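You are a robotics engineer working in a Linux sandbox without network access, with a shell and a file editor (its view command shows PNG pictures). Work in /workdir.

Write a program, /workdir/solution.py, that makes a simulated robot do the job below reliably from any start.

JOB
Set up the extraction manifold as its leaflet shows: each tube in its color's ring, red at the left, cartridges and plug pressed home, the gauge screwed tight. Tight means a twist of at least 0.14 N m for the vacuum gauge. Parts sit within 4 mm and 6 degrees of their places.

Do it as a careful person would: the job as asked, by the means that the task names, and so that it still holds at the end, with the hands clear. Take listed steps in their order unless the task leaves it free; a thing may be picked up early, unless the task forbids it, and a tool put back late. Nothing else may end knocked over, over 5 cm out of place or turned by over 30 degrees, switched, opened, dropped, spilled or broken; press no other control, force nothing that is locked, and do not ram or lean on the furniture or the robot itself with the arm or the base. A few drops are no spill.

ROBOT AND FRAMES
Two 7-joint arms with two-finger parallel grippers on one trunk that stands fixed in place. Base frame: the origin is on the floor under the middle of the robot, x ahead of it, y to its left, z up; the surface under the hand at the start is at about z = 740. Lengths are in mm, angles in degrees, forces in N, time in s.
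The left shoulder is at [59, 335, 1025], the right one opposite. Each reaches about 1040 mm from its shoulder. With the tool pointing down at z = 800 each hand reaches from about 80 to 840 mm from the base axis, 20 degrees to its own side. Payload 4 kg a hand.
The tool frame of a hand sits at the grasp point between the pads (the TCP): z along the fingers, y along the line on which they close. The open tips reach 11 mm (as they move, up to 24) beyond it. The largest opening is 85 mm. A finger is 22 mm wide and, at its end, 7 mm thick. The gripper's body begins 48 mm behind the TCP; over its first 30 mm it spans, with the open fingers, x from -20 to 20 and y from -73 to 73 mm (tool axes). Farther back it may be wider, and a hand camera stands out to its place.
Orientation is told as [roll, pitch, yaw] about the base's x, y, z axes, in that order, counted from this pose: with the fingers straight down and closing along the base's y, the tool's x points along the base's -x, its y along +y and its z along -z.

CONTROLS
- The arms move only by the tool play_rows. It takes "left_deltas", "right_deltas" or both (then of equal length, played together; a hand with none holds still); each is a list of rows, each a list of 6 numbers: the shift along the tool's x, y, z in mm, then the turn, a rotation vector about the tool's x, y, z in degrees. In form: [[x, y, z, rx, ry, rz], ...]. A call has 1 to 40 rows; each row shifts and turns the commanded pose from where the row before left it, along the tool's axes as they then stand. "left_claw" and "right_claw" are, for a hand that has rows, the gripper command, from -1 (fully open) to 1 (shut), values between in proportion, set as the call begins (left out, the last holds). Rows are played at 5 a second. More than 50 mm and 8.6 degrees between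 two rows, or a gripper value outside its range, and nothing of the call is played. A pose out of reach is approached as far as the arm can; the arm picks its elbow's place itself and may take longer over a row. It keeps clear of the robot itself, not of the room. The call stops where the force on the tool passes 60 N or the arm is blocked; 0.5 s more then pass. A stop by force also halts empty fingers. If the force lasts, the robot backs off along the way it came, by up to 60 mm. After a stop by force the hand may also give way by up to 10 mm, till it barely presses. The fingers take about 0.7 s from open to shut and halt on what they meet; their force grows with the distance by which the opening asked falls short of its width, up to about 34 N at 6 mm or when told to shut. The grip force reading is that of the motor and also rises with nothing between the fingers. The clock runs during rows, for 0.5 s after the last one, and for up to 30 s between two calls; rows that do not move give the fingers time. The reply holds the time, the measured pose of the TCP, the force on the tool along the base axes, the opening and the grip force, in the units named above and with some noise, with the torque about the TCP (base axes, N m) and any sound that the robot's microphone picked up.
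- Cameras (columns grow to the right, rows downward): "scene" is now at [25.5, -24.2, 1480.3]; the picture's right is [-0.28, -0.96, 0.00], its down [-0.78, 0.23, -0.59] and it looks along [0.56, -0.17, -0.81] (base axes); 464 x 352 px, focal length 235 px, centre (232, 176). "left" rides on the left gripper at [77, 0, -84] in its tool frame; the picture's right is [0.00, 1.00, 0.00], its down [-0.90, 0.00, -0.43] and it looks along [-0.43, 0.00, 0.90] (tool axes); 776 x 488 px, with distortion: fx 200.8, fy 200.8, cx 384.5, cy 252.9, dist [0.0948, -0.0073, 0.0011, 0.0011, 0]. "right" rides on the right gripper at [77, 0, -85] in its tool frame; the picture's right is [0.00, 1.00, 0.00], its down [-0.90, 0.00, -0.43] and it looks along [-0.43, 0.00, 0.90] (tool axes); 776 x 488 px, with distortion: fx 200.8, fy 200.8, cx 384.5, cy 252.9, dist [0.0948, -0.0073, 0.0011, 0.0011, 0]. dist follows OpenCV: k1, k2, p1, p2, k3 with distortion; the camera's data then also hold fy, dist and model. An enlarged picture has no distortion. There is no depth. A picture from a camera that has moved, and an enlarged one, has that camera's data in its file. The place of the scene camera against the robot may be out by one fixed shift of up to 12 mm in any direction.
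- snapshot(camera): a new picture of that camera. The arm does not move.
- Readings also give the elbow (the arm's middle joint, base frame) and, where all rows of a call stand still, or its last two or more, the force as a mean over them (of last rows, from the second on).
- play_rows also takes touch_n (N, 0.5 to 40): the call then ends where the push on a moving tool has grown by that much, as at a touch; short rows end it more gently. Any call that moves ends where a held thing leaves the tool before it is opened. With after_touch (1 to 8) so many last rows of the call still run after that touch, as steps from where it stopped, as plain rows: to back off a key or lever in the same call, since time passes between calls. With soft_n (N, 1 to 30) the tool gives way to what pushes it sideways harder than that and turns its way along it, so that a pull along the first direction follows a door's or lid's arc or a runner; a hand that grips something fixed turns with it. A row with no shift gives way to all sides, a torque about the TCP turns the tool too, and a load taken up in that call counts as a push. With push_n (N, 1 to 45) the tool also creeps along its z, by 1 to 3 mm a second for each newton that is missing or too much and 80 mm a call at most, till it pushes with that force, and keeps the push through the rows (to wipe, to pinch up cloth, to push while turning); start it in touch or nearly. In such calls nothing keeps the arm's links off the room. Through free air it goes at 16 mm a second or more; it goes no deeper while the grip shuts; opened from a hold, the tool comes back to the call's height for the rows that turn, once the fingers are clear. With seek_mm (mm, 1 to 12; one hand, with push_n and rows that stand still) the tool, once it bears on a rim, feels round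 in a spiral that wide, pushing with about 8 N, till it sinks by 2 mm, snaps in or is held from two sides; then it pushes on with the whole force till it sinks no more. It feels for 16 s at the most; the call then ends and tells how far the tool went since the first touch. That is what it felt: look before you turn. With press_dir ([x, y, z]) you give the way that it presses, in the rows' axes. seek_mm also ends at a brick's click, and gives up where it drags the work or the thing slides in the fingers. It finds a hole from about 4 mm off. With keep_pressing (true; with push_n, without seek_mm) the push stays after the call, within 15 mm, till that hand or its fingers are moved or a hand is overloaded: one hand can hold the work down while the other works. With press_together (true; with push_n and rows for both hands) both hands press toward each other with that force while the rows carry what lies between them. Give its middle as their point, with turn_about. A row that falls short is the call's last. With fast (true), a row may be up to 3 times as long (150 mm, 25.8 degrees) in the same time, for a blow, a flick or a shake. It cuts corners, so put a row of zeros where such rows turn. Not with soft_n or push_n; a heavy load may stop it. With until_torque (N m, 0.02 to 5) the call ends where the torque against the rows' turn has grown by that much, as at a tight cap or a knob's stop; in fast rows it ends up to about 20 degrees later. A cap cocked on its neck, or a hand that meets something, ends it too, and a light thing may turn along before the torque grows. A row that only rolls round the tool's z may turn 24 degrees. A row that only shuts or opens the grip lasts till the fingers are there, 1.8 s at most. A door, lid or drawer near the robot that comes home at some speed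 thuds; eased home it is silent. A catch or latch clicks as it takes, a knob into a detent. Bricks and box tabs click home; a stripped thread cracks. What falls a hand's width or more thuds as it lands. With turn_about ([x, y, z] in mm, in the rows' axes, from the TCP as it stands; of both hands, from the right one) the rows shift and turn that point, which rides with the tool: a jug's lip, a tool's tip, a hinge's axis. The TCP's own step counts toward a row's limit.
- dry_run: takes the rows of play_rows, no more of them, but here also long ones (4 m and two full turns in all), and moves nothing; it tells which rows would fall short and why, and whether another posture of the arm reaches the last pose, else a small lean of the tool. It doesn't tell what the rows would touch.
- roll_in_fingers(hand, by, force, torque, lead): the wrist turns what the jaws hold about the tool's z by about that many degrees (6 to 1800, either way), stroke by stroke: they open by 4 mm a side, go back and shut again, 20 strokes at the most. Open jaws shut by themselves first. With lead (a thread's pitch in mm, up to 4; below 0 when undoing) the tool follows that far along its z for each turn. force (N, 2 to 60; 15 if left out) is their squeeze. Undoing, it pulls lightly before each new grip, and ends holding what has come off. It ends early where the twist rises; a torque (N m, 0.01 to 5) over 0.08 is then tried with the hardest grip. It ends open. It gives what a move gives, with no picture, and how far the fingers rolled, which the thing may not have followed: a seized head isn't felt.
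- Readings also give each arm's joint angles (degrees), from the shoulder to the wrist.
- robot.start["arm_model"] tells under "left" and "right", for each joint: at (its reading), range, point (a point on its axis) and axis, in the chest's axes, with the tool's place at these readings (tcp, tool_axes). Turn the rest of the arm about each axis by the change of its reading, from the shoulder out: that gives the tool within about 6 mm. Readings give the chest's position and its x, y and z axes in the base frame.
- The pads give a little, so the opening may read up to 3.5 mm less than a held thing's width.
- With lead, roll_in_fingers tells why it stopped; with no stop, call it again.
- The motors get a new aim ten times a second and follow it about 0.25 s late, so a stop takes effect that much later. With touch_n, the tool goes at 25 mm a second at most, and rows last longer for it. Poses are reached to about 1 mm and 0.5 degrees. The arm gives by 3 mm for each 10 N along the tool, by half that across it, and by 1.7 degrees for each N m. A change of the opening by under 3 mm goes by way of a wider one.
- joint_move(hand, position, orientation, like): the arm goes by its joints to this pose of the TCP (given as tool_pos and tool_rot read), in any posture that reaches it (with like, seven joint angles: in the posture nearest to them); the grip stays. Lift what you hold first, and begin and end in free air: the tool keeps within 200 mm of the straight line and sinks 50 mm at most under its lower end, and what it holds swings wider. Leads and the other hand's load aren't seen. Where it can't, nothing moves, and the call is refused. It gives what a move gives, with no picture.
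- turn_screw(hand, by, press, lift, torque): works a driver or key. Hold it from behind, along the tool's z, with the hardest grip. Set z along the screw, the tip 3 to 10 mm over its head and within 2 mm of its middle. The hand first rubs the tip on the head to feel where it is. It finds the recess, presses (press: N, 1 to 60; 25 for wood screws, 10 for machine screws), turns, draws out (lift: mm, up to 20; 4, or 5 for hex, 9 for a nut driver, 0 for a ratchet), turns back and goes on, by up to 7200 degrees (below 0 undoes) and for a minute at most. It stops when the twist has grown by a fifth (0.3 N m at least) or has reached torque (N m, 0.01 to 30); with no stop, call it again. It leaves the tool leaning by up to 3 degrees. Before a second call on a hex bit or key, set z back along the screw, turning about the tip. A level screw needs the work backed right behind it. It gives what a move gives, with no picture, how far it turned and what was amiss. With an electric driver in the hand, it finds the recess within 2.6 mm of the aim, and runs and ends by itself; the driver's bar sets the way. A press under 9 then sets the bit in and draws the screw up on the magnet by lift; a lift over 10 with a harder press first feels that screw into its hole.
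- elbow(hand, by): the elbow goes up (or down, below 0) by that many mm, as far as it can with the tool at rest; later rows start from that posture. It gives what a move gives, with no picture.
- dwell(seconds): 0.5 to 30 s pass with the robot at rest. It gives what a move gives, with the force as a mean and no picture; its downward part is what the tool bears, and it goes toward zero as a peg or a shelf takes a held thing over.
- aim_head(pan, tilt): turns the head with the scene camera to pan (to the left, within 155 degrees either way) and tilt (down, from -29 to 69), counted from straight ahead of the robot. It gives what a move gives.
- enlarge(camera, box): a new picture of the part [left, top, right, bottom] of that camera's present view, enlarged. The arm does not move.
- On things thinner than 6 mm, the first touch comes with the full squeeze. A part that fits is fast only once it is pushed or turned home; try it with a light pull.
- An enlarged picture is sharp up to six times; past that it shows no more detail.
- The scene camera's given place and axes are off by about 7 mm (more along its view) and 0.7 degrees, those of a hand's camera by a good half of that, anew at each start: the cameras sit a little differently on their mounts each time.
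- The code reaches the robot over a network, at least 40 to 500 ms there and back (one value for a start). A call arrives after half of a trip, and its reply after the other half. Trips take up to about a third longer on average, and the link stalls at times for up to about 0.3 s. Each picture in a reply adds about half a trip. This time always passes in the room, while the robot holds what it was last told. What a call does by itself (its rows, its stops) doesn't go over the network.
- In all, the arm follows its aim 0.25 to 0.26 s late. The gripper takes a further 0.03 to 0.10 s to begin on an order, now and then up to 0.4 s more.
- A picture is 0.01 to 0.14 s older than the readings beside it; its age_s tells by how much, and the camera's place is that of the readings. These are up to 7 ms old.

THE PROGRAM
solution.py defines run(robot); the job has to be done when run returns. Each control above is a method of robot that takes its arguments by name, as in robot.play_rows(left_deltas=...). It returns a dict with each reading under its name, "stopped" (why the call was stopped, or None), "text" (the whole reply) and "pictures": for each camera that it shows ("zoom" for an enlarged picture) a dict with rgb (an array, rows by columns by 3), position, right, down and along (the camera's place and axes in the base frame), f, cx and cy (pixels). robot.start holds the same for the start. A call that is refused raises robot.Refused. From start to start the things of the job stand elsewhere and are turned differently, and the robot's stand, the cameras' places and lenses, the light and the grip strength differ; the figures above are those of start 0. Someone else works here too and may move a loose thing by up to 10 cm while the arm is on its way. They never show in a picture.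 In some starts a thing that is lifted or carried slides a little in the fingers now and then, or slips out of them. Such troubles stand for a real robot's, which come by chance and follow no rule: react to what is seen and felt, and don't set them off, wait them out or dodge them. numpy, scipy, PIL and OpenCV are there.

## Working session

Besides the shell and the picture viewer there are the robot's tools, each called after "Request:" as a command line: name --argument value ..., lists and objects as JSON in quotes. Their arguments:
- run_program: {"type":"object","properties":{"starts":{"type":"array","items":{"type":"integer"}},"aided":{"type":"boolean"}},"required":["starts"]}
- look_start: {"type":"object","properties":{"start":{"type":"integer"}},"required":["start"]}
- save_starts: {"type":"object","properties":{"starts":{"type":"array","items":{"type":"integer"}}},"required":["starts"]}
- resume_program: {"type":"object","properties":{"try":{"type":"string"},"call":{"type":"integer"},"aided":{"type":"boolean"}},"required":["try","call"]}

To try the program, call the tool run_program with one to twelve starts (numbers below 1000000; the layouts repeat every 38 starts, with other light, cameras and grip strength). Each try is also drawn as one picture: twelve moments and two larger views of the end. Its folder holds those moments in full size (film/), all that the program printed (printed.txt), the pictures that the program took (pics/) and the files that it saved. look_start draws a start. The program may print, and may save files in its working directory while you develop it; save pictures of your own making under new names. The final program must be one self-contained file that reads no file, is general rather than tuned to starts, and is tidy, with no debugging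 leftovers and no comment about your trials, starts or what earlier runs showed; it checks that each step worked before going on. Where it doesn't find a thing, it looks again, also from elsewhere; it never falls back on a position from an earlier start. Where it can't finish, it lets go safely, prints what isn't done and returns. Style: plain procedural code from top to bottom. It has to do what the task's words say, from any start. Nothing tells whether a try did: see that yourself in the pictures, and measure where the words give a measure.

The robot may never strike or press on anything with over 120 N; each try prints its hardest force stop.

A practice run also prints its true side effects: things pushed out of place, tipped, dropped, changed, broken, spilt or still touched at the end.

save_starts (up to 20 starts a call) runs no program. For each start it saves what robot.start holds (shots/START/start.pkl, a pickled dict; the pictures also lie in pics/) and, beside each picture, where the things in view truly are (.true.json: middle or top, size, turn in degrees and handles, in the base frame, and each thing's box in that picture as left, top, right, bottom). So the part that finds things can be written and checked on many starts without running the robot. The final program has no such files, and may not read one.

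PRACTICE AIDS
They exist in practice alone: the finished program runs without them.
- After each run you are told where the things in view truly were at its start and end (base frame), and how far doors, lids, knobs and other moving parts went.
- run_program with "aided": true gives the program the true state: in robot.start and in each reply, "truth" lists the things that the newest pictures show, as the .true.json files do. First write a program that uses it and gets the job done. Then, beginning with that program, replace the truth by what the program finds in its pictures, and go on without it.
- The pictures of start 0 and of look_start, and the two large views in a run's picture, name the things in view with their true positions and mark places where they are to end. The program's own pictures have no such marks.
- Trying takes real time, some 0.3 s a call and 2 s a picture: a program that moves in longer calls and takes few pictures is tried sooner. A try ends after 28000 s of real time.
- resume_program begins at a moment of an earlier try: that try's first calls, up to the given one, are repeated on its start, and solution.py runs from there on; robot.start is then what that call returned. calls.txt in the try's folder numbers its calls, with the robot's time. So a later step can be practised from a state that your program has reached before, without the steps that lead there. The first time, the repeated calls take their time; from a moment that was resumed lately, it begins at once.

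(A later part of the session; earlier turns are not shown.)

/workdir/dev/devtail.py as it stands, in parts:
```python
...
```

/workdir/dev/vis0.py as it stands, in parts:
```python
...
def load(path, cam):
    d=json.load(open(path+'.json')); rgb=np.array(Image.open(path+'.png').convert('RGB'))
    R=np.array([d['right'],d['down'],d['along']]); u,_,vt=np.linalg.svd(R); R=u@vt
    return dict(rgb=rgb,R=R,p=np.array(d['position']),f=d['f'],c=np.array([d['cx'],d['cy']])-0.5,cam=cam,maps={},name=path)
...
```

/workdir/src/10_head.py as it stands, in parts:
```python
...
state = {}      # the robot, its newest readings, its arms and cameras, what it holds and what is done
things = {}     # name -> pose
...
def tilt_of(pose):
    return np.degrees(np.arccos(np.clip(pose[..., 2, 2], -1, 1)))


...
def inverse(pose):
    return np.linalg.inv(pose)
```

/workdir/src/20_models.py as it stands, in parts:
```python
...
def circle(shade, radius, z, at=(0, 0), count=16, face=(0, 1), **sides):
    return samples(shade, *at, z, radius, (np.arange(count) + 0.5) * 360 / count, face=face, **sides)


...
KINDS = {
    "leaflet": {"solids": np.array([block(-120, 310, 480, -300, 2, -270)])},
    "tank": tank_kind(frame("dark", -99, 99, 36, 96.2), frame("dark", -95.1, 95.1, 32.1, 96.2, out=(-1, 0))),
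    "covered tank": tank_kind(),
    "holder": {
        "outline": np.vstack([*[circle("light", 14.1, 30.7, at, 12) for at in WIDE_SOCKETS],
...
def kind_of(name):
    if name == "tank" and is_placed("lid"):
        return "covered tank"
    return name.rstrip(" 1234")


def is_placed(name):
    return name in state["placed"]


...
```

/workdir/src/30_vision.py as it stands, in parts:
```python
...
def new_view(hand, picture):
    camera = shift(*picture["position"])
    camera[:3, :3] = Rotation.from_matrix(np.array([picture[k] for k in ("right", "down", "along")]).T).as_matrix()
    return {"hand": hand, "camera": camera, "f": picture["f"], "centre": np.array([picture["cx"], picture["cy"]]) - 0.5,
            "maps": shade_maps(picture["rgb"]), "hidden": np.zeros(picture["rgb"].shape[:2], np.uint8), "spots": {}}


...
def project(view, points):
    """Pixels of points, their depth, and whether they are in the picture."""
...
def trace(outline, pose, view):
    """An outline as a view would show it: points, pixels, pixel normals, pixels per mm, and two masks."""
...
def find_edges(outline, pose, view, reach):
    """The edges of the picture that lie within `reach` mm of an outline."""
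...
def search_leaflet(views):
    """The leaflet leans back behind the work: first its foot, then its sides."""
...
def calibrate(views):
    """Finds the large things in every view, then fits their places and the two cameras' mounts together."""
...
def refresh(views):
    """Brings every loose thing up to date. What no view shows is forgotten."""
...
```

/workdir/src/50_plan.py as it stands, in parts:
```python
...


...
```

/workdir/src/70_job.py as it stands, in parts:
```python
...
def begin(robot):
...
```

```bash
s=s.replace('''np.arctan2(bend * rest[..., 1, 2], bend * rest[..., 0, 2]), bend * np.arccos''','''np.arctan2(rest[..., 1, 2], rest[..., 0, 2]), np.arccos''').replace("np.arctan2(bend * rest[..., 2, 1], -bend * rest[..., 2, 0])","np.arctan2(rest[..., 2, 1], -rest[..., 2, 0])").replace(" + 0.5 * (bend < 0)","").replace("np.abs(q[..., 5]) - 5,","q[..., 5] - 18,")
s=s.replace('''    return q, np.where((room.min(-1) > 6) & (upper[..., 2] > 60), cost, np.inf)''','''    off_trunk = norm((reach + arm["shoulder"])[:, None, :2]) > 260
    return q, np.where((room.min(-1) > 6) & (upper[..., 2] > 60) & off_trunk, cost, np.inf)''').replace('frame = along','axes = along').replace('frame[..., :3, :3], unit','axes[..., :3, :3], unit').replace('frame = frame @','axes = axes @').replace('np.swapaxes(frame','np.swapaxes(axes')
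s=s.replace('''def chain(''','''def reading(hand, what):
    return np.array(state["reply"][f"{hand}_{what}"], float)


def tool_pose(hand):
    pose = shift(*reading(hand, "tool_pos"))
    pose[:3, :3] = Rotation.from_euler("xyz", reading(hand, "tool_rot"), degrees=True).as_matrix()
    return pose @ FINGERS_DOWN


def chain(''')
open('src/40_arm.py','w').write('\n'+s)
E
cat > src/50_plan.py <<'E'


# ---------------------------------------------------------------- choosing grips and paths

GAP = 8.0       # how much wider than a thing the fingers open
BACK = 65.0     # how far behind a grip the hand stops to look
SPINS = turn("z", np.arange(0, 360, 15))
FINGER = np.array(      # balls: x, out from the pad's face, back from the tip, radius
    [(x, 3.5, back, 3.5) for x in (-7.5, 0, 7.5) for back in (3.5, 12, 22, 33)]
    + [(x, out, 0.8, 0.8) for x in (-10.2, 10.2) for out in (0.8, 6.2)]
    + [(x, 8.5, back, 5) for x in (-2.5, 2.5) for back in (11, 22, 34)]
    + [(x, 6.5, back, 6.5) for x in (-13, 13) for back in (47, 59)] + [(0, 15, 50, 11), (0, 24, 66, 16)])
PALM = np.array(        # balls: x, y, z, radius
    [(0, y, -68, 22) for y in (-48, -24, 0, 24, 48)] + [(-36, y, -92, 30) for y in (-14, 14)]
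    + [(88, 0, -95, 32), (52, 0, -108, 26), (0, 0, -112, 45), (0, 0, -160, 48), (0, 0, -215, 55), (0, 0, -300, 65)])


def finger_reach(width):
    return np.interp(width, [30, 40, 85], [24, 22.7, 11])


def hand_balls(width):
    """Balls (x, y, z, radius) that fill the hand at an opening, in the tool's frame."""
    width = np.asarray(width, float)[..., None]
    x, out, back, radius = FINGER.T
    fingers = [np.stack(np.broadcast_arrays(x, side * (width / 2 + out), finger_reach(width) - back, radius), -1)
               for side in (-1, 1)]
    return np.concatenate([*fingers, np.broadcast_to(PALM, width.shape[:-1] + PALM.shape)], -2)


def height_over_table(poses, balls):
    return (dot(poses[..., None, 2, :3], balls[..., :3]) - balls[..., 3]).min(-1) + poses[..., 2, 3] - TABLE


def round_grips(kind, low, high, radius):
    """Grips on one section of a round part; the longer the line that the pads bear on, the better."""
    heights = np.arange(high - 1.25, low, -5)
    height, depth, pitch = grid(heights, (-2, 1, 4, 8, 12), (-135, *range(-60, 61, 10), 135))
    tips = shift(z=height) @ turn("y", pitch) @ FINGERS_DOWN @ shift(z=depth)
    line = carry(inverse(tips), np.outer(np.arange(low + 0.25, high, 0.5), UP))
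    bite = 0.5 * ((np.abs(line[..., 0]) < 9) & (line[..., 2] < -2) & (line[..., 2] > -35)).sum(-1)
    tools = tips @ shift(z=-finger_reach(2 * radius))
    solids = KINDS[kind]["solids"] + np.outer(KINDS[kind]["solids"][:, 6] > radius, [0, 0, -2, 2, 0, 0, 2])
    free = bite >= min(high - low, 5)
    for back, opening in ((0, 1), (10, GAP)):
        balls = hand_balls(2 * radius + opening)
        free &= (gap_to(solids, carry(tools @ shift(z=-back), balls[:, :3])) > balls[:, 3]).all(-1)
    unseen = np.exp(-((pitch - 36) / 20) ** 2) * KINDS[kind]["length"] / 60
    cost = 8 / (np.minimum(bite, 16) + 1) + 0.4 * (np.minimum(np.abs(pitch), 60) / 50) ** 2 + unseen
    cost = np.where(free, cost + 0.02 * (high - tips[:, 2, 3]), np.inf)
    best = cost.reshape(len(heights), -1).argmin(0) * (len(cost) // len(heights)) + np.arange(len(cost) // len(heights))
    best = best[np.isfinite(cost[best])]
    return tools[best], np.full(len(best), 2.0 * radius), cost[best]


def grips(kind):
    """Ways to hold a thing: the tool's poses in its frame, the widths between the pads, and their costs."""
    if kind == "rack":      # by one post, with the camera over the rings
        end, x, pitch = grid((0, 180), (77, 80, 83), np.arange(-24, 25, 8))
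        tools = turn("z", end) @ shift(x, 0, 70) @ turn("y", pitch) @ FINGERS_DOWN @ shift(z=-12)
        return tools, np.full(len(x), 24.0), (pitch / 16) ** 2 + np.abs(x - 81) / 6
    if kind == "lid":       # by the middle of the port bar
        pitch = np.arange(-32, 33, 8)
        tools = shift(z=29.5 + 11 * np.abs(np.sin(np.radians(pitch)))) @ turn("y", pitch) @ FINGERS_DOWN @ shift(z=-24)
        return tools, np.full(len(pitch), 26.0), (pitch / 16) ** 2
    return [np.concatenate(column) for column in zip(*[round_grips(kind, *hold) for hold in KINDS[kind]["holds"]])]


def spun(kind, poses):
    """The poses, each followed by those that the thing's symmetry makes the same."""
    turns = {"rack": SPINS[:1], "lid": SPINS[::12]}.get(kind, SPINS)
    return (np.reshape(poses, (-1, 1, 4, 4)) @ turns).reshape(-1, 4, 4)


def crowding(name, tools, widths, rise):
    """The cost of closeness for a hand that comes along its fingers, shuts on a thing, and rises."""
    floor = height_over_table(tools, hand_balls(widths + GAP))
    gaps = np.where(floor > 0.8, 25.0, 0.0)
    for back, up, opening in ((0, 0, GAP), (0, 0, 0), (14, 0, GAP), (32, 0, GAP), (BACK, 0, GAP),
                              (0, rise / 5, 0), (0, rise / 2, 0)):
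        open_ = gaps > 0.6
        poses = shift(z=up) @ tools[open_] @ shift(z=-back)
        gaps[open_] = np.minimum(gaps[open_], clearance(poses, hand_balls(widths[open_] + opening), [name]))
    closeness = 3 * np.exp(-gaps.clip(0) / 3) + np.exp(-gaps.clip(0) / 12) + np.exp(-floor.clip(0) / 2)
    return np.where(gaps > 0.6, closeness, np.inf)


def stances(name, poses, tools, widths, rise, hands=HANDS):
    """For each hand, pose of a thing and grip: the cost, and the joints behind the grip, at it and over it."""
    shape = (len(hands), len(poses), len(tools))
    tools, widths = (poses[:, None] @ tools).reshape(-1, 4, 4), np.tile(widths, len(poses))
    room = crowding(name, tools, widths, rise)
    fits = np.isfinite(room)
    costs, joints = np.full((len(hands), len(room)), np.inf), np.zeros((len(hands), len(room), 3, 7))
    stations = np.stack([tools[fits] @ shift(z=-BACK), tools[fits], shift(z=rise) @ tools[fits]], 1)
    for k, hand in enumerate(hands if fits.any() else ()):
        joints[k, fits], costs[k, fits] = solve_arm(hand, stations)
    costs += room + state["chance"].random(costs.shape) * min(0.4 * state["attempt"], 1.5)
    return costs.reshape(shape), joints.reshape(*shape, 3, 7)


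def plan_pick(name, places, rise, onward=0):
    """The best hand and grip that take a thing and can also bring it to one of these places (all spins given)."""
    kind = kind_of(name)
    tools, widths, grip_costs = grips(kind)
    poses = spun(kind, things[name])
    here, joints = stances(name, poses, tools, widths, 45)
    here += grip_costs + 0.7 * (np.array(HANDS) != state["hand"])[:, None, None]
    ranked = np.argsort(here.min(1), axis=1)
    tried = np.unique([k for costs, order in zip(here.min(1), ranked) for k in order[:28] if np.isfinite(costs[k])])
    if not len(tried) or not len(places):
        return {"cost": np.inf}
    there, later = stances(name, places, tools[tried], widths[tried], rise)
    there += np.reshape(onward, (-1, 1))
    side, k = np.unravel_index((here[..., tried].min(1) + there.min(1)).argmin(), (2, len(tried)))
    turning = np.abs(joints[side, :, tried[k], None, 2] - later[side, :, k, 2]).max(-1)
    total = here[side, :, tried[k], None] + there[side, :, k] + 0.003 * turning
    spin = total.min(1).argmin()
    return {"cost": total.min(), "name": name, "hand": HANDS[side], "width": widths[tried[k]],
            "tool": poses[spin] @ tools[tried[k]], "joints": joints[side, spin, tried[k], 0]}


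def plan_put(places, rise, onward=0):
    """The number of the best of these places for the held thing, and the joints over it."""
    hand = state["hand"]
    costs, joints = stances(state["held"], places, inverse(state["grip"])[None], [state["width"]], rise, [hand])
    joints = joints[0, :, 0, 2]
    costs = costs.ravel() + onward + 0.003 * np.abs(joints - reading(hand, "joint angles")).max(-1)
    log("put cost %.1f" % costs.min())  # dev
    return (costs.argmin(), joints[costs.argmin()]) if np.isfinite(costs).any() else (None, None)


def free_seats(name):
    """The seats that are left for a thing, with all its spins."""
    kind = KINDS[kind_of(name)]
    seats = things[kind["base"]] @ shift(*np.transpose(kind["seats"]))
    taken = [spot(things[other]) for other in state["placed"] if kind_of(other) == kind_of(name)]
    return spun(kind_of(name), [seat for seat in seats if all(norm(spot(seat) - at) > 15 for at in taken)])


def resting_places(name):
    """Where a thing can wait: a tube in a free socket, anything else on a free patch that both hands reach."""
    kind = kind_of(name)
    if "tube" in kind and "holder" in things:
        sockets = things["holder"] @ shift(*np.transpose(WIDE_SOCKETS), 5)
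        return sockets[clearance(sockets, np.array([[0, 0, 50, 0]]), [name]) > 12]
    patches = shift(*grid(np.arange(400, 661, 20), np.arange(-340, 361, 20)), TABLE)
    size = 125 if name in LARGE else 70
    ring = carry(SPINS[::2], [(radius, 0, 20) for radius in (size / 3, size / 1.5, size)]).reshape(-1, 3)
    room = clearance(patches, np.c_[ring, np.full(len(ring), 15)], [name])
    patch = patches[np.argmax(room.clip(-30, 10) - norm(spot(patches)[:, :2] - (500, 0)) / 40)]
    if name in LARGE:
        return patch @ SPINS[::3]
    lying = patch @ SPINS[::3] @ turn("y", 87 if kind == "cartridge" else 90) @ shift(*-middle(kind, np.eye(4)))
    return shift(z=TABLE - lowest_point(kind, lying)) @ lying


def waiting_places(name):
    """Resting places with all their spins, and what it would cost to bring the thing from each to its seat."""
    kind, pose = kind_of(name), things[name]
    rests, onward = resting_places(name), []
    for things[name] in rests:
        onward.append(min(plan_pick(name, free_seats(name), KINDS[kind]["rise"])["cost"], 30))
    things[name] = pose
    places = spun(kind, rests)
    return places, np.repeat(onward, len(places) // len(rests))


def hand_and_load(hand):
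    balls = hand_balls(reading(hand, "gripper_width"))
    if state["held"] and hand == state["hand"]:
        corners = np.vstack(hulls(kind_of(state["held"])))
        points = np.vstack([corners * scale for scale in ((1, 1, 1), (0.6, 1, 1), (0.2, 1, 1), (1, 1, 0.5))])
        balls = np.vstack([balls, np.c_[carry(state["grip"], points), np.ones(len(points))]])
    return balls


def nearest_posture(hand, poses, joints, extra=0):
    """Of some poses, the one with a good posture near these joints: (pose, joints), or None."""
    q, cost = postures(hand, poses)
    cost = cost + np.abs(q - joints).max(-1) / 15 + np.reshape(extra, (-1, 1))
    k, swing = np.unravel_index(cost.argmin(), cost.shape)
    return (poses[k], q[k, swing]) if np.isfinite(cost.min()) else None


def plan_route(hand, goal):
    """Stops (pose, joints) that lead the hand up, over everything on the bench, and down to a goal."""
    balls, start = hand_and_load(hand), (tool_pose(hand), reading(hand, "joint angles"))
    routes = [[goal]] if np.abs(goal[1] - start[1]).max() < 10 else []
    for height, retreat in ((135, 0), (215, 0), (215, 60), (300, 0), (300, 120)):
        routes.append([goal])
        for pose, joints in (goal, start):
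            rise = max(height - height_over_table(pose, balls), 0)
            inward = unit((state["arm"][hand]["shoulder"] - spot(pose)) * (1, 1, 0))
            moves = np.outer(np.array([0, 0.3, 0.7]) * rise + retreat, inward) + rise * UP
            stop = nearest_posture(hand, shift(*moves.T) @ pose, joints, (0, 1, 2))
            routes[-1][:0] = [stop] if stop and rise + retreat > 8 else []
    margins = []
    for route in routes:
        joints = [start[1], *[stop[1] for stop in route]]
        path = chain(hand, np.concatenate([np.linspace(a, b, 16) for a, b in zip(joints, joints[1:])]))
        gaps = np.minimum(clearance(path, balls), height_over_table(path, balls))
        far = np.minimum(norm(spot(path) - spot(path[0])), norm(spot(path) - spot(path[-1])))
        wanted = np.minimum(min(gaps[0], gaps[-1], 6) - 2 + far / 8, 20)
        margins.append(min((gaps - wanted).min(), 0))
    log("route", np.argmax(margins) - len(routes) + 5, np.round(margins))  # dev
    return routes[np.argmax(margins)]
E
cat > src/60_move.py <<'E'


# ---------------------------------------------------------------- moving and looking

PARKING = {"left": (330, 480, 1080), "right": (330, -600, 1080)}
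OUTLOOKS = {    # for each hand: where its camera stands, what it looks at, and how it is turned
    "right": [((450, -380, 1160), (590, -400), -30), ((450, -30, 1160), (570, -90), -90),
              ((620, -200, 1160), (570, -150), -180), ((550, -490, 1140), (560, -370), 90)],
    "left": [((420, -90, 1160), (500, -60), 90), ((520, 150, 1160), (680, 140), 30),
             ((620, 10, 1160), (560, 20), 180), ((630, 290, 1120), (660, 130), -90)]}


def note(reply):
    """Keeps a reply's readings and sounds, and notices when the held thing has left the fingers."""
    state["reply"] = reply
    state["calls"] += 1  # dev
    heard = [line for line in reply["text"].splitlines() if line.startswith("heard")]
    state["heard"] += " ".join(heard)
    if heard or reply["stopped"]: log("  !", heard, (reply["stopped"] or "")[:110])  # dev
    if state["held"]:
        name, hand = state["held"], state["hand"]
        things[name] = tool_pose(hand) @ state["grip"]
        if reading(hand, "gripper_width") < 0.6 * state["width"]:
            state["held"] = None
            del things[name]
            raise lost(f"the {name} has slipped out of the fingers")
    return reply


def play(hand, rows, claw=None, **options):
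    options[hand + "_deltas"] = [[float(value) for value in row] for row in rows]
    if claw is not None:
        options[hand + "_claw"] = float(claw)
    reply = state["robot"].play_rows(**options)
    state["reply"] = reply
    if reply["stopped"] or "push_n" in options:
        state["aim"][hand] = tool_pose(hand)
    return note(reply)


def follow(hand, poses, exact=False, **options):
    """Plays a row for each pose. An exact move also makes up for how far the hand is off its aim."""
    start = tool_pose(hand) if exact else state["aim"][hand]
    state["aim"][hand] = state["aim"][hand] @ inverse(start) @ poses[-1]
    return play(hand, [step_between(a, b) for a, b in zip([start, *poses], poses)], **options)


def glide(hand, pose, stride=25, **options):
    start = state["aim"][hand]
    step = step_between(start, pose)
    count = int(min(max(norm(step[:3]) / stride, norm(step[3:]) / 6), 39)) + 1
    return follow(hand, [start @ nudge(step * (k + 1) / count) for k in range(count)], **options)


def set_fingers(hand, width):
    """Opens the fingers to a width, or shuts them with their whole force at 0."""
    play(hand, [np.zeros(6)], claw=np.clip((42.3 - width) / 43, -1, 1) if width else 1)


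def swing(hand, pose, joints):
    """Moves by the joints; a path that bows far from the straight line is taken in halves."""
    start = reading(hand, "joint angles")
    path = chain(hand, np.linspace(start, joints, 13))
    points = spot(path)
    bow, sag = norm(points - np.linspace(points[0], points[-1], 13)).max(), min(points[[0, -1], 2]) - points[:, 2].min()
    if bow > 150 or sag > 30:
        swing(hand, path[6], (start + joints) / 2)
        swing(hand, pose, joints)
        return
    angles = Rotation.from_matrix((pose @ FINGERS_DOWN)[:3, :3]).as_euler("xyz", degrees=True)
    try:
        reply = state["robot"].joint_move(hand=hand, position=spot(pose).tolist(), orientation=angles.tolist(),
                                          like=joints.tolist())
        state["reply"] = reply
        state["aim"][hand] = tool_pose(hand) if reply["stopped"] else pose
        note(reply)
    except state["robot"].Refused as refusal:
        log("REFUSED", refusal, start, joints, spot(pose))  # dev
        if np.abs(joints - start).max() > 40:
            raise Setback("the arm cannot get there") from refusal
        glide(hand, pose)
    if np.abs(reading(hand, "joint angles") - joints).max() > 15: log("posture", reading(hand, "joint angles"), joints)  # dev
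    if norm(step_between(tool_pose(hand), pose)) > 8:
        raise lost("the arm was held up on its way")


def travel(hand, pose, joints):
    for stop in plan_route(hand, (pose, joints)):
        swing(hand, *stop)


def park(hand):
    if norm(spot(tool_pose(hand)) - PARKING[hand]) > 30:
        poses = shift(*PARKING[hand]) @ SPINS @ FINGERS_DOWN
        travel(hand, *nearest_posture(hand, poses, reading(hand, "joint angles")))


def clear_way_for(hand):
    park(HANDS[1 - HANDS.index(hand)])


def look(hand, point, radius):
    """An enlarged view of what lies within a radius of a point."""
    lens, camera = state["lens"][hand]
    local = carry(inverse(tool_pose(hand) @ camera), [point])[0]
    half = np.clip(lens["f"] * radius / local[2], 140, 250) * np.array([1, 0.63])
    centre = np.clip(local[:2] / local[2] * lens["f"] + (lens["cx"], lens["cy"]), half,
                     np.array(lens["rgb"].shape[1::-1]) - half)
    box = np.r_[centre - half, centre + half].astype(int).tolist()
    state["calls"] += 1  # dev
    view = new_view(hand, state["robot"].enlarge(camera=hand, box=box)["pictures"]["zoom"])
    view["number"] = state["calls"]; dump(view)  # dev
    return view


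def past_fingers(view):
    """The view without what the fingers and the held thing hide."""
    hand = view["hand"]
    balls = hand_balls(reading(hand, "gripper_width"))[:2 * len(FINGER), None]
    skin = balls[..., :3] + balls[..., 3:] * np.vstack([np.eye(3), -np.eye(3)])
    bodies = list(carry(tool_pose(hand), skin.reshape(2, -1, 3)))
    if state["held"] and hand == state["hand"]:
        bodies += [carry(things[state["held"]], hull) for hull in hulls(kind_of(state["held"]))]
    return covered(view, bodies)


def look_from(hand, eye, target, yaw):
    """Brings a hand's camera to a place and returns its view of a point on the bench; no view if out of reach."""
    sight = unit(np.subtract(target, eye))
    camera = nudge(np.r_[eye, Rotation.align_vectors([sight], [-UP])[0].as_rotvec(degrees=True)])
    turns = np.array([0, -20, 20, -50, 50, -90, 90])
    poses = camera @ turn("z", yaw + turns) @ FINGERS_DOWN @ turn("y", 8) @ shift(-77, 0, 85)
    goal = nearest_posture(hand, poses, reading(hand, "joint angles"), np.abs(turns) / 8)
    if not goal:
        return []
    travel(hand, *goal)
    return [past_fingers(look(hand, target, 1.05 * norm(np.subtract(target, eye))))]


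def survey():
    """Looks over the bench with the free hands; while a thing is missing, again from further round."""
    views = []
    for spread in (0, 1):
        for hand in ("right", "left") if state["hand"] == "right" else HANDS:
            if not (state["held"] and hand == state["hand"]):
                clear_way_for(hand)
                for eye, target, yaw in OUTLOOKS[hand]:
                    out = spread * np.r_[np.subtract(target, (560, -70)), 0]
                    views += look_from(hand, eye + 0.3 * out - spread * np.array([50, 0, 30]),
                                       (*target, TABLE + 20) + 0.7 * out, yaw)
        if "tank" not in things:
            calibrate(views)
            search_leaflet(views)
        missing = refresh(views)
        log("survey", spread, "missing", missing, *["\n  %s %s %.0f %.0f" % (name, spot(pose), tilt_of(pose), yaw_of(pose)) for name, pose in things.items()])  # dev
        if not missing:
            break
    state["stale"] = False
E
cat > src/70_job.py <<'E'


# ---------------------------------------------------------------- handling the parts

TIGHT = 0.21    # N m: the twist that the gauge needs, and a margin for the noise of the reading


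def come_to(hand, name, tool, joints, width):
    """Brings the open fingers round a thing, after a last look at it, and returns the tool's pose there."""
    clear_way_for(hand)
    state["hand"] = hand
    travel(hand, tool @ shift(z=-BACK), joints)
    set_fingers(hand, width + GAP)
    before, kind = things[name], kind_of(name)
    if track(name, past_fingers(look(hand, middle(kind, before) + 40 * UP * (name in LARGE), 190 if name in LARGE else 90))) > 4:
        raise Setback(f"the {name} has moved")
    tool = things[name] @ inverse(before) @ tool
    blocked = (glide(hand, tool @ shift(z=-16), touch_n=4)["stopped"]
               or glide(hand, tool, 2.5, exact=True, touch_n=4)["stopped"])
    log("at", name, step_between(tool, tool_pose(hand)), reading(hand, "force"))  # dev
    if blocked and step_between(tool, tool_pose(hand))[2] > -2.5:
        glide(hand, tool_pose(hand) @ shift(z=-0.8))
    elif norm(step_between(tool, tool_pose(hand))[:3]) > 3:
        back_off(hand)
        raise lost(f"the way to the {name} is blocked")
    return tool


def back_off(hand):
    glide(hand, tool_pose(hand) @ shift(z=-25), 5)
    glide(hand, state["aim"][hand] @ shift(z=25 - BACK))


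def take_hold(hand, name, width):
    set_fingers(hand, 0)
    log("grip", reading(hand, "gripper_width"), reading(hand, "grasp_force"), reading(hand, "force"))  # dev
    if abs(reading(hand, "gripper_width") - width + 0.5) > 4:
        set_fingers(hand, max(width, reading(hand, "gripper_width")) + GAP)
        back_off(hand)
        raise lost(f"the fingers did not get hold of the {name}")


def pick(plan):
    name, hand, width = plan["name"], plan["hand"], plan["width"]
    log("PICK", name, hand, "cost %.1f" % plan["cost"], "w", width, "tilt %.0f" % (180 - tilt_of(plan["tool"])), "part", spot(things[name]), "grip", step_between(FINGERS_DOWN, inverse(things[name]) @ plan["tool"]))  # dev
    tool = come_to(hand, name, plan["tool"], plan["joints"], width)
    take_hold(hand, name, width)
    centred = tool @ nudge(step_between(tool, tool_pose(hand)) * (1, 0, 1, 0, 1, 0))
    state.update(held=name, width=width, grip=inverse(centred) @ things[name])
    state["doubted"].discard(name)
    lift(45)


def lift(height):
    """Raises the held thing straight up, and further while it is still among others."""
    hand = state["hand"]
    glide(hand, shift(z=height) @ state["aim"][hand], 6)
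    corners = np.vstack(hulls(kind_of(state["held"])))
    if clearance(things[state["held"]], np.c_[corners, np.zeros(len(corners))]) < 6:
        glide(hand, shift(z=50) @ state["aim"][hand], 10)


def bring_over(place, joints, base, rise):
    """Brings the held thing over a place, by way of a look at its base and at the grip; returns the tool's goal."""
    name, hand = state["held"], state["hand"]
    clear_way_for(hand)
    over = shift(z=rise) @ place @ inverse(state["grip"])
    aside = np.array([1, -1, 0.5, -0.5, 0]) * (110 if name in LARGE else 45)
    peeks = over @ shift(y=aside)
    ways = over @ shift(y=np.outer(aside, (0.5, 1)))
    room = clearance(ways, hand_and_load(hand)).min(1)
    travel(hand, *nearest_posture(hand, peeks, joints, np.array([0, 0, 2, 2, 5]) + 20 * (room < 8)))
    load = middle(kind_of(name), things[name])
    eye = spot(tool_pose(hand) @ state["lens"][hand][1])
    target = spot(things[base], 120 * (name in ("plug", "gauge")), z=45) if base else load
    view = look(hand, eye + 100 * unit(unit(load - eye) + unit(target - eye)), 110)
    slid = track_held(view, tool_pose(hand))
    things[name] = tool_pose(hand) @ state["grip"]
    if base:
        before = things[base]
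        if track(base, past_fingers(view)) > 5:
            raise Setback(f"the {base} has moved")
        place = things[base] @ inverse(before) @ place
    if slid > 6:
        raise Setback(f"the {name} has slid in the fingers")
    tool = place @ inverse(state["grip"])
    glide(hand, shift(z=rise) @ tool)
    return tool


def short_of(tool):
    return spot(tool_pose(state["hand"]))[2] - spot(tool)[2]


def lower(tool, mouth):
    """Lowers the held thing till it touches, slowly where it enters and where it lands."""
    hand = state["hand"]
    if glide(hand, shift(z=mouth + 7) @ tool, touch_n=4)["stopped"]:
        return
    heights = np.r_[np.arange(mouth + 6, mouth - 5, -1.4), np.arange(mouth - 6, 5, -20), np.arange(5, -4.1, -1.2)]
    heights = heights[(heights == np.minimum.accumulate(heights)) & (heights > -4.1)]
    follow(hand, shift(z=heights) @ tool, exact=True, touch_n=2.5)
    log("lowered %.1f" % short_of(tool), "off", (spot(tool_pose(hand)) - spot(tool))[:2], reading(hand, "force"))  # dev


def press(force, **options):
    """Presses the held thing straight down, then eases off."""
    hand = state["hand"]
    play(hand, np.zeros((8, 6)), push_n=force, press_dir=(-tool_pose(hand)[2, :3]).tolist(), **options)
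    log("pressed", force, options, spot(tool_pose(hand)), reading(hand, "force"), state["reply"]["text"][:200].split("\nt:")[0] if options else "")  # dev
    height = spot(tool_pose(hand))[2]
    glide(hand, shift(z=0.2 * max(reading(hand, "force")[2], 0)) @ state["aim"][hand])
    log("eased %.1f" % (spot(tool_pose(hand))[2] - height), reading(hand, "force"))  # dev


def feel_in(tool, mouth):
    """Lowers the held thing into a hole; where it lands on the rim, tries again all round."""
    hand = state["hand"]
    ahead = turn("z", yaw_of(tool_pose(hand)))
    for x, y in ((0, 0), (1.6, 0), (-1.6, 0), (0, 1.6), (0, -1.6), (3.2, 0), (-3.2, 0)):
        lower(shift(*spot(ahead, x, y)) @ tool, mouth)
        if short_of(tool) < min(mouth / 2, 4):
            return True
        if abs(short_of(tool) - mouth) > 4:
            return False
        glide(hand, shift(z=9) @ tool_pose(hand), 5)
    return False


def snap_in(tool, mouth):
    """Lowers the held thing into its port and presses till it snaps."""
    state["heard"] = ""
    lower(tool, mouth)
    if short_of(tool) > mouth + 4:
        return False
    for force, options in ((13, {}), (16, {"seek_mm": 4})):
        if "snap" not in state["heard"] or short_of(tool) > 1.5:
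            press(force, **options)
    return "snap" in state["heard"] or short_of(tool) < 1.5


def let_go(pose):
    name, hand = state["held"], state["hand"]
    state["held"], things[name] = None, pose
    set_fingers(hand, state["width"] + GAP)
    back_off(hand)


def confirm(name):
    """Looks whether a thing that has been let go sits where it should."""
    kind, seat = kind_of(name), things[name]
    view = past_fingers(look(state["hand"], middle(kind, seat) + 40 * UP * (name in LARGE), 190 if name in LARGE else 90))
    pose = fit(kind, seat, [view], np.array([3, 3, 0.5, 0.3, 0.3, 2] if name in LARGE else [0.7, 0.7, 4, 1, 1, 0.1]))
    score, seen = match(kind, pose, [view])
    log("confirm", name, "%.2f %.2f" % (score, seen), step_between(seat, pose), view["number"])  # dev
    if seen > 0.3 and (score < 0.35 or norm(spot(pose) - spot(seat)) > 5):
        raise lost(f"the {name} does not sit in its place")
    if name in LARGE and score > 0.6:
        things[name] = shift(*spot(pose)[:2], spot(seat)[2]) @ turn("z", yaw_of(pose))


def seat_held():
    """Puts the held thing into a free seat; returns False if this grip reaches none."""
    name = state["held"]
    kind, seats = KINDS[kind_of(name)], free_seats(name)
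    k, joints = plan_put(seats, kind["rise"])
    if k is None:
        return False
    tool = bring_over(seats[k], joints, kind["base"], kind["rise"])
    if not (snap_in if kind_of(name) in ("cartridge", "plug") else feel_in)(tool, kind["mouth"]):
        lift(max(kind["rise"] - short_of(tool), 10))
        raise Setback(f"the {name} does not go in")
    let_go(tool @ state["grip"])
    confirm(name)
    state["placed"].append(name)
    return True


def set_down(places, onward):
    """Puts the held thing down to wait."""
    name = state["held"]
    k, joints = plan_put(places, 60, onward)
    if k is None:
        raise Setback(f"there is no room to put the {name} down")
    base = "holder" if "tube" in name and "holder" in things else None
    tool = bring_over(places[k], joints, base, 90 if base else 60)
    if not feel_in(tool, 27 if base else 8):
        lift(60)
        raise lost(f"something is in the way of the {name}")
    let_go(settled(kind_of(name), tool @ state["grip"]) if name in ROUND else tool @ state["grip"])


def leaning_on(name):
    """The loose round parts that rest on a large thing."""
    found = []
    for other in ROUND:
        if name in LARGE and other in things and not is_placed(other) and tilt_of(things[other]) > 15:
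            corners = carry(inverse(things[name]) @ things[other], np.vstack(hulls(kind_of(other))))
            found += [other] * int(gap_to(KINDS[name]["solids"], corners[corners[:, 2] > 24]).min(initial=9) < 4)
    return found


def advance(names):
    """Takes one of some like things a step further: to its seat, or to where it can be gripped better."""
    if not state["held"]:
        known = [name for name in names if name in things]
        if not known or KINDS[kind_of(known[0])]["base"] not in things:
            raise lost(f"the {names[0] if not known else 'tank'} is not in sight")
        plans = [plan_pick(name, free_seats(name), KINDS[kind_of(name)]["rise"]) for name in known]
        plan = min(plans, key=lambda plan: plan["cost"])
        if leaning_on(known[0]):
            other = leaning_on(known[0])[0]
            plan = min(plan_pick(other, spun(kind_of(other), resting_places(other)), 60), plan | {"cost": 99},
                       key=lambda plan: plan["cost"])
        elif plan["cost"] == np.inf:
            name = known[state["attempt"] % len(known)]
            places, onward = waiting_places(name)
            plan = plan_pick(name, places, 60, onward)
        if plan["cost"] == np.inf:
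            raise lost(f"no grip reaches the {known[0]}")
        pick(plan)
    name = state["held"]
    if name not in names:
        set_down(spun(kind_of(name), resting_places(name)), 0)
    elif not seat_held():
        set_down(*waiting_places(name))


def twist_on(hand, point):
    """The mean torque about the upright through a point."""
    torques = []
    for _ in range(6):
        note(state["robot"].dwell(seconds=0.5))
        lever = (spot(tool_pose(hand)) - point) / 1000
        torques.append(reading(hand, "torque")[2] + np.cross(lever, reading(hand, "force"))[2])
    return np.mean(torques)


def plan_strokes():
    """The hand, its pose where a stroke on the gauge begins, the joints behind that, and the stroke's angle."""
    heading, pitch = grid(np.arange(0, 360, 10), (0, -8, 8, -16, 16, -26, 26))
    centre = shift(*spot(things["gauge"], z=27)) @ turn("z", yaw_of(things["tank"]))
    tools = centre @ turn("z", heading) @ turn("y", pitch) @ FINGERS_DOWN @ shift(z=4 - finger_reach(40))
    room = crowding("gauge", tools, np.full(len(tools), 40.0), 0).reshape(36, -1)
    plans = []
    for hand, angle in itertools.product(HANDS, (60, 40, 20)):
        turned = [centre @ turn("z", -angle * part) @ inverse(centre) @ tools for part in (0.5, 1)]
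        joints, costs = solve_arm(hand, np.stack([tools @ shift(z=-BACK), tools, *turned], 1))
        costs += np.max([np.roll(room, k, 0) for k in range(angle // 10 + 1)], 0).ravel()
        costs += (pitch / 12) ** 2 + 120 / angle + 0.5 * (hand != state["hand"])
        plans.append((costs.min(), hand, tools[costs.argmin()], joints[costs.argmin(), 0], angle))
    cost, *plan = min(plans, key=lambda plan: plan[0])
    log("STROKES cost %.1f" % cost, plan[0], plan[3], "tilt %.0f" % (180 - tilt_of(plan[1])))  # dev
    if cost == np.inf:
        raise lost("no hand can turn the gauge")
    return plan


def tighten():
    """Screws the gauge in, stroke by stroke; once it is snug, in small steps till the twist is measured as tight."""
    hand, tool, joints, angle = plan_strokes()
    tool = come_to(hand, "gauge", tool, joints, 40)
    axis, twists, snug = shift(*spot(things["gauge"])), [0.0], False

    def stroke(degrees):
        sunk = min((state["screwed"] + degrees) * 0.004, 4.5)
        return axis @ shift(z=-sunk) @ turn("z", -degrees) @ inverse(axis) @ tool

    while state["screwed"] < 2000 and state["tight"] is None:
        take_hold(hand, "gauge", 40)
        turned = 0
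        if not snug:
            snug = bool(follow(hand, [stroke(part) for part in np.arange(1, 11) * angle / 10], until_torque=0.13)["stopped"])
            turned = -yaw_of(tool_pose(hand) @ inverse(tool))
        while snug and turned < angle - 3 and state["tight"] is None:
            turned += 4
            glide(hand, stroke(turned))
            twists.append(twist_on(hand, spot(axis)))
            log("twist %.0f %.3f" % (state["screwed"] + turned, twists[-1]), reading(hand, "force"))  # dev
            snug = twists[-1] > 0.05 or twists[-2] > 0.05 or len(twists) % 3
            if twists[-1] >= TIGHT or min(twists[-8:]) >= 0.16:
                state["tight"] = twists[-1]
        set_fingers(hand, 40 + GAP)
        state["screwed"] += turned
        if state["tight"] is None:
            glide(hand, stroke(0))
    back_off(hand)
    if state["tight"] is None:
        state["screwed"] = 0
        state["placed"].remove("gauge")
        raise lost("the gauge's thread does not take")


def work(names):
    """Keeps at one step of the leaflet till it is done, and says whether it is."""
    state["attempt"] = 0
    state["doubted"].clear()
    for _ in range(8 + 3 * len(names)):
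        todo = [name for name in names if not is_placed(name)]
        if not todo and ("gauge" not in names or state["tight"]):
            return True
        try:
            if state["stale"]:
                survey()
            advance(todo) if todo else tighten()
        except Setback as setback:
            print(f"Trying again: {setback}.")
            log("SETBACK", setback)  # dev
            state["attempt"] += 1
    return False


def leave():
    """Puts down whatever is still held, and takes both hands out of the way."""
    for _ in range(3):
        try:
            if state["held"]:
                set_down(spun(kind_of(state["held"]), resting_places(state["held"])), 0)
            for hand in (state["hand"], *HANDS):
                park(hand)
            return
        except Setback:
            state["attempt"] += 1
    if state["held"]:
        glide(state["hand"], shift(z=-350) @ tool_pose(state["hand"]), touch_n=3)
        let_go(things[state["held"]])


def begin(robot):
    things.clear()
    things["leaflet"] = shift(900, 500, TABLE) @ turn("y", -60)
    state.update(robot=robot, reply=robot.start, held=None, hand="right", placed=[], doubted=set(), stale=True,
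                 heard="", attempt=0, screwed=0, tight=None, chance=np.random.default_rng(0))
    state["calls"] = 0  # dev
    state["aim"] = {hand: tool_pose(hand) for hand in HANDS}
    state["mount"] = {hand: np.eye(4) for hand in HANDS}
    lenses = {hand: robot.start["pictures"][hand] for hand in HANDS}
    state["lens"] = {hand: (lens, inverse(tool_pose(hand)) @ new_view(hand, lens)["camera"]) for hand, lens in lenses.items()}
    learn_arms(robot.start)


STEPS = [["rack"], *[[name] for name in ROUND[:4]], ["lid"], list(ROUND[4:8]), ["plug"], ["gauge"]]


def run(robot):
    begin(robot)
    finished = all(work(names) for names in STEPS)
    leave()
    if finished:
        print(f"The manifold is set up; the gauge is tight at {state['tight']:.2f} N m.")
    else:
        undone = [name for names in STEPS for name in names if not is_placed(name)]
        print("Not done:", ", ".join(undone + ["screwing the gauge tight"]) + ".")
E
cat > dev/devtail.py <<'E'


np.set_printoptions(suppress=True, precision=1, linewidth=220)
LOG = []
def log(*a):
    if not LOG: LOG.append(open("log.txt", "w"))
    print("[%d %.0f]" % (state.get("calls", 0), state["reply"]["t"] if "reply" in state else 0), *a, file=LOG[0], flush=True)
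DUMPS = []
def dump(view):
    import pickle, copy
    DUMPS.append(copy.deepcopy({"number": view["number"], "hand": view["hand"], "things": things, "tool": tool_pose(view["hand"]), "opening": reading(view["hand"], "gripper_width"),
                  "state": {k: v for k, v in state.items() if k not in ("robot", "reply", "lens")}}))
    pickle.dump(DUMPS, open("dumps.pkl", "wb"))
plain_run = run
def run(robot):
    import traceback
    try: plain_run(robot)
    except Exception: log(traceback.format_exc()); raise
    log("END cpu %.0f" % time.process_time(), state["placed"], state["tight"])
E
cat > dev/build.py <<'E'
import sys,glob,re
s=''.join(open(f).read() for f in sorted(glob.glob('/workdir/src/*.py')))
if 'final' in sys.argv: s=''.join(l for l in s.splitlines(True) if not l.rstrip().endswith('# dev'))
else: s+=open('/workdir/dev/devtail.py').read()
compile(s,'solution.py','exec'); open('/workdir/solution.py','w').write(s); print(len(s.splitlines()),'lines')
E
python dev/build.py; python -m pyflakes solution.py 2>/dev/null | head
```

```text
1498 lines
```

```bash
cd /workdir; cat > dev/vlib.py <<'E'
import sys,glob,json,pickle,time
sys.path.insert(0,'/workdir')
from dev.truth import truth
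from PIL import Image
for f in sorted(glob.glob('/workdir/src/*.py')): exec(compile(open(f).read(),f,'exec'))
np.set_printoptions(suppress=True,precision=2,linewidth=200)
VERBOSE=[False]
def log(*a):
    if VERBOSE[0]: print(*a)
def loadview(f,hand):
    d=json.load(open(f[:-4]+'.json')); d['rgb']=np.array(Image.open(f).convert('RGB')); v=new_view(hand,d); v['rgb']=d['rgb']; v['file']=f; v['number']=0; return v
def survey_views(s): return [loadview(f,'right' if i<4 else 'left') for i,f in enumerate(sorted(glob.glob('/workdir/data/s%d/*.png'%s)))]
class Fake: pass
def reset(s=0):
    r=Fake(); r.start=pickle.load(open('/workdir/shots/%d/start.pkl'%(s%38),'rb')); begin(r)
def overlay(view,items,scale=1,dots=True):
    im=cv2.resize(view['rgb'],None,fx=scale,fy=scale,interpolation=cv2.INTER_CUBIC)
    for kind,pose in items if dots else []:
        e=find_edges(KINDS[kind]['outline'],pose,view,2.0); _,p,_,_,_,sh=trace(KINDS[kind]['outline'],pose,view)
        for u,w,m in zip(p[sh],e['weight'],e['miss']):
            good=w*np.exp(-(m/1.2)**2)>.4
            cv2.circle(im,tuple(np.round(((u+.5)*scale-.5)*16).astype(int)),22,(0,255,0) if good else (255,0,255),-1,cv2.LINE_AA,4)
    return im
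def patch(view,items,centre,rad,size=260,dots=True):
    px,d,_=project(view,np.array(centre,float)); r=rad*view['f']/d; k=size/(2*r)
    M=np.array([[k,0,size/2-k*px[0]],[0,k,size/2-k*px[1]]]); im=cv2.warpAffine(view['rgb'],M,(size,size),flags=cv2.INTER_CUBIC)
    for kind,pose in items if dots else []:
        e=find_edges(KINDS[kind]['outline'],pose,view,2.0); _,p,_,_,_,sh=trace(KINDS[kind]['outline'],pose,view)
        for u,w,m in zip(p[sh],e['weight'],e['miss']):
            good=w*np.exp(-(m/1.2)**2)>.4
            cv2.circle(im,tuple(np.round((M@np.r_[u,1])*16).astype(int)),20,(0,255,0) if good else (255,0,255),-1,cv2.LINE_AA,4)
    return im
STARTS=[3,6,8,12,15,17,22,26,27,30]
E
cat > dev/p1.py <<'E'
exec(open('/workdir/dev/vlib.py').read())
import os
for s in map(int,sys.argv[1:]):
    reset(s); t=time.time(); f='data/world%d.pkl'%s
    if os.path.exists(f): things.update(pickle.load(open(f,'rb'))); miss=[]
    else:
        V=survey_views(s); calibrate(V); search_leaflet(V); miss=refresh(V); pickle.dump(things,open(f,'wb'))
    line='%d miss %s %.0fs:'%(s,miss,time.time()-t); t=time.time()
    for names in STEPS:
        for _ in names:
            todo=[n for n in names if not is_placed(n) and n in things]
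            if not todo: continue
            plans=[plan_pick(n,free_seats(n),KINDS[kind_of(n)]['rise']) for n in todo]; p=min(plans,key=lambda p:p['cost'])
            if leaning_on(todo[0]): line+=' LEAN'
            if p['cost']==np.inf:
                n=todo[0]; pl,on=waiting_places(n); p=plan_pick(n,pl,60,on); line+=' %s:INF(%.1f)'%(n[:3],p['cost']); things[n]=free_seats(n)[0]; state['placed'].append(n); continue
            n=p['name']; state.update(held=n,hand=p['hand'],width=p['width'],grip=inverse(p['tool'])@things[n])
            seats=free_seats(n); k,j=plan_put(seats,KINDS[kind_of(n)]['rise']); a=state['grip'][:3,2]
            line+=' %s:%s%.1f/%d'%(n[:3],p['hand'][0],p['cost'],round(np.degrees(np.arctan2(a[0],-a[2]))))+('F' if p['width']==22 else '')
            things[n]=seats[k]; state['held']=None; state['placed'].append(n)
    try: h,tool,j,a=plan_strokes(); line+=' screw:%s%d/%.0f'%(h[0],a,180-tilt_of(tool))
    except Setback: line+=' NOSCREW'
    print(line,'%.0fs'%(time.time()-t),flush=True)
E
export OMP_NUM_THREADS=1 OPENBLAS_NUM_THREADS=1; python dev/p1.py 3 6 8 12 15 > /tmp/o1 2>&1 & python dev/p1.py 17 22 26 27 30; wait; cat /tmp/o1
```

```text
17 miss [] 10s: rac:r2.8/-8 red:r2.2/-10 yel:r1.7/0 gre:r1.9/-10 blu:r2.2/-10 lid:r0.7/0 car:r2.1/-40 car:r3.1/-60 car:r8.0/-60F car:INF(10.8) plu:r2.6/10 gau:INF(4.9) screw:r60/8 12s
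22 miss [] 9s: rac:r2.8/-8 red:r2.4/-10 yel:r1.7/0 gre:r1.9/-10 blu:r2.2/-10 lid:r0.7/0 car:r2.1/-60 car:r2.6/-60 car:r4.2/-60 car:INF(8.9) plu:r2.2/-10 gau:r2.1/-20 screw:r60/8 12s
26 miss [] 9s: rac:r3.0/-8 red:r2.5/-10 yel:r1.9/0 gre:r2.2/-20 blu:r2.3/-10 lid:r0.8/0 car:r2.0/-60 car:r2.1/-60 car:r3.1/-60 car:r4.1/-60 plu:r2.4/-10 gau:INF(inf) screw:r60/8 14s
27 miss [] 9s: rac:r2.9/0 red:r2.3/-10 yel:r1.8/0 gre:r2.2/-20 blu:r2.2/-10 lid:r0.8/0 car:r2.0/-60 car:r2.0/-60 car:r3.1/-60 car:r3.7/-60 plu:l3.1/-10 gau:l1.9/-10 screw:l60/8 16s
30 miss [] 9s: rac:r2.9/0 red:r2.8/-20 yel:r1.9/-10 gre:l2.4/0 blu:l2.1/-10 lid:l1.0/-8 car:l2.0/-60 car:l2.0/-60 car:r4.0/-60 car:INF(12.0) plu:INF(inf) gau:l2.3/-10 screw:l60/8 16s
3 miss [] 9s: rac:r2.9/0 red:r2.3/-20 yel:r1.9/-10 gre:r2.6/-30 blu:r2.2/-20 lid:r0.6/0 car:r2.0/-60 car:r2.1/-60 car:r3.1/-40 car:l5.2/-50 plu:l2.8/-10 gau:l1.7/-30 screw:l60/8 14s
6 miss [] 9s: rac:r3.1/0 red:r2.3/-20 yel:r1.8/-10 gre:r2.5/-30 blu:r2.1/-20 lid:r1.3/-8 car:r2.0/-60 car:r3.0/-60 car:INF(inf) car:INF(inf) plu:r3.3/-30 gau:r2.8/50 screw:r60/8 12s
8 miss [] 9s: rac:r2.6/0 red:r2.9/-20 yel:r1.9/-10 gre:r2.5/-20 blu:r2.3/-20 lid:r1.9/-16 car:r2.0/-60 car:INF(6.7) car:INF(inf) car:INF(33.1) plu:INF(inf) gau:l2.5/-10 screw:l60/8 16s
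12 miss [] 10s: rac:r3.1/0 red:r2.2/-20 yel:r2.0/-10 gre:r2.6/-30 blu:r2.2/-20 lid:l1.7/8 car:l2.0/-60 car:l2.0/-60 car:INF(inf) car:INF(8.6) plu:l3.5/10 gau:l1.9/-20 screw:r60/8 17s
15 miss [] 9s: rac:r2.8/0 red:r2.8/-30 yel:r1.9/-10 gre:r2.5/-30 blu:r2.3/-20 lid:r1.7/-16 car:r1.9/-40 car:r2.1/-40 car:r2.6/-40 car:l5.0/-50 plu:r4.8/-40 gau:r2.9/40 screw:r60/8 20s
```

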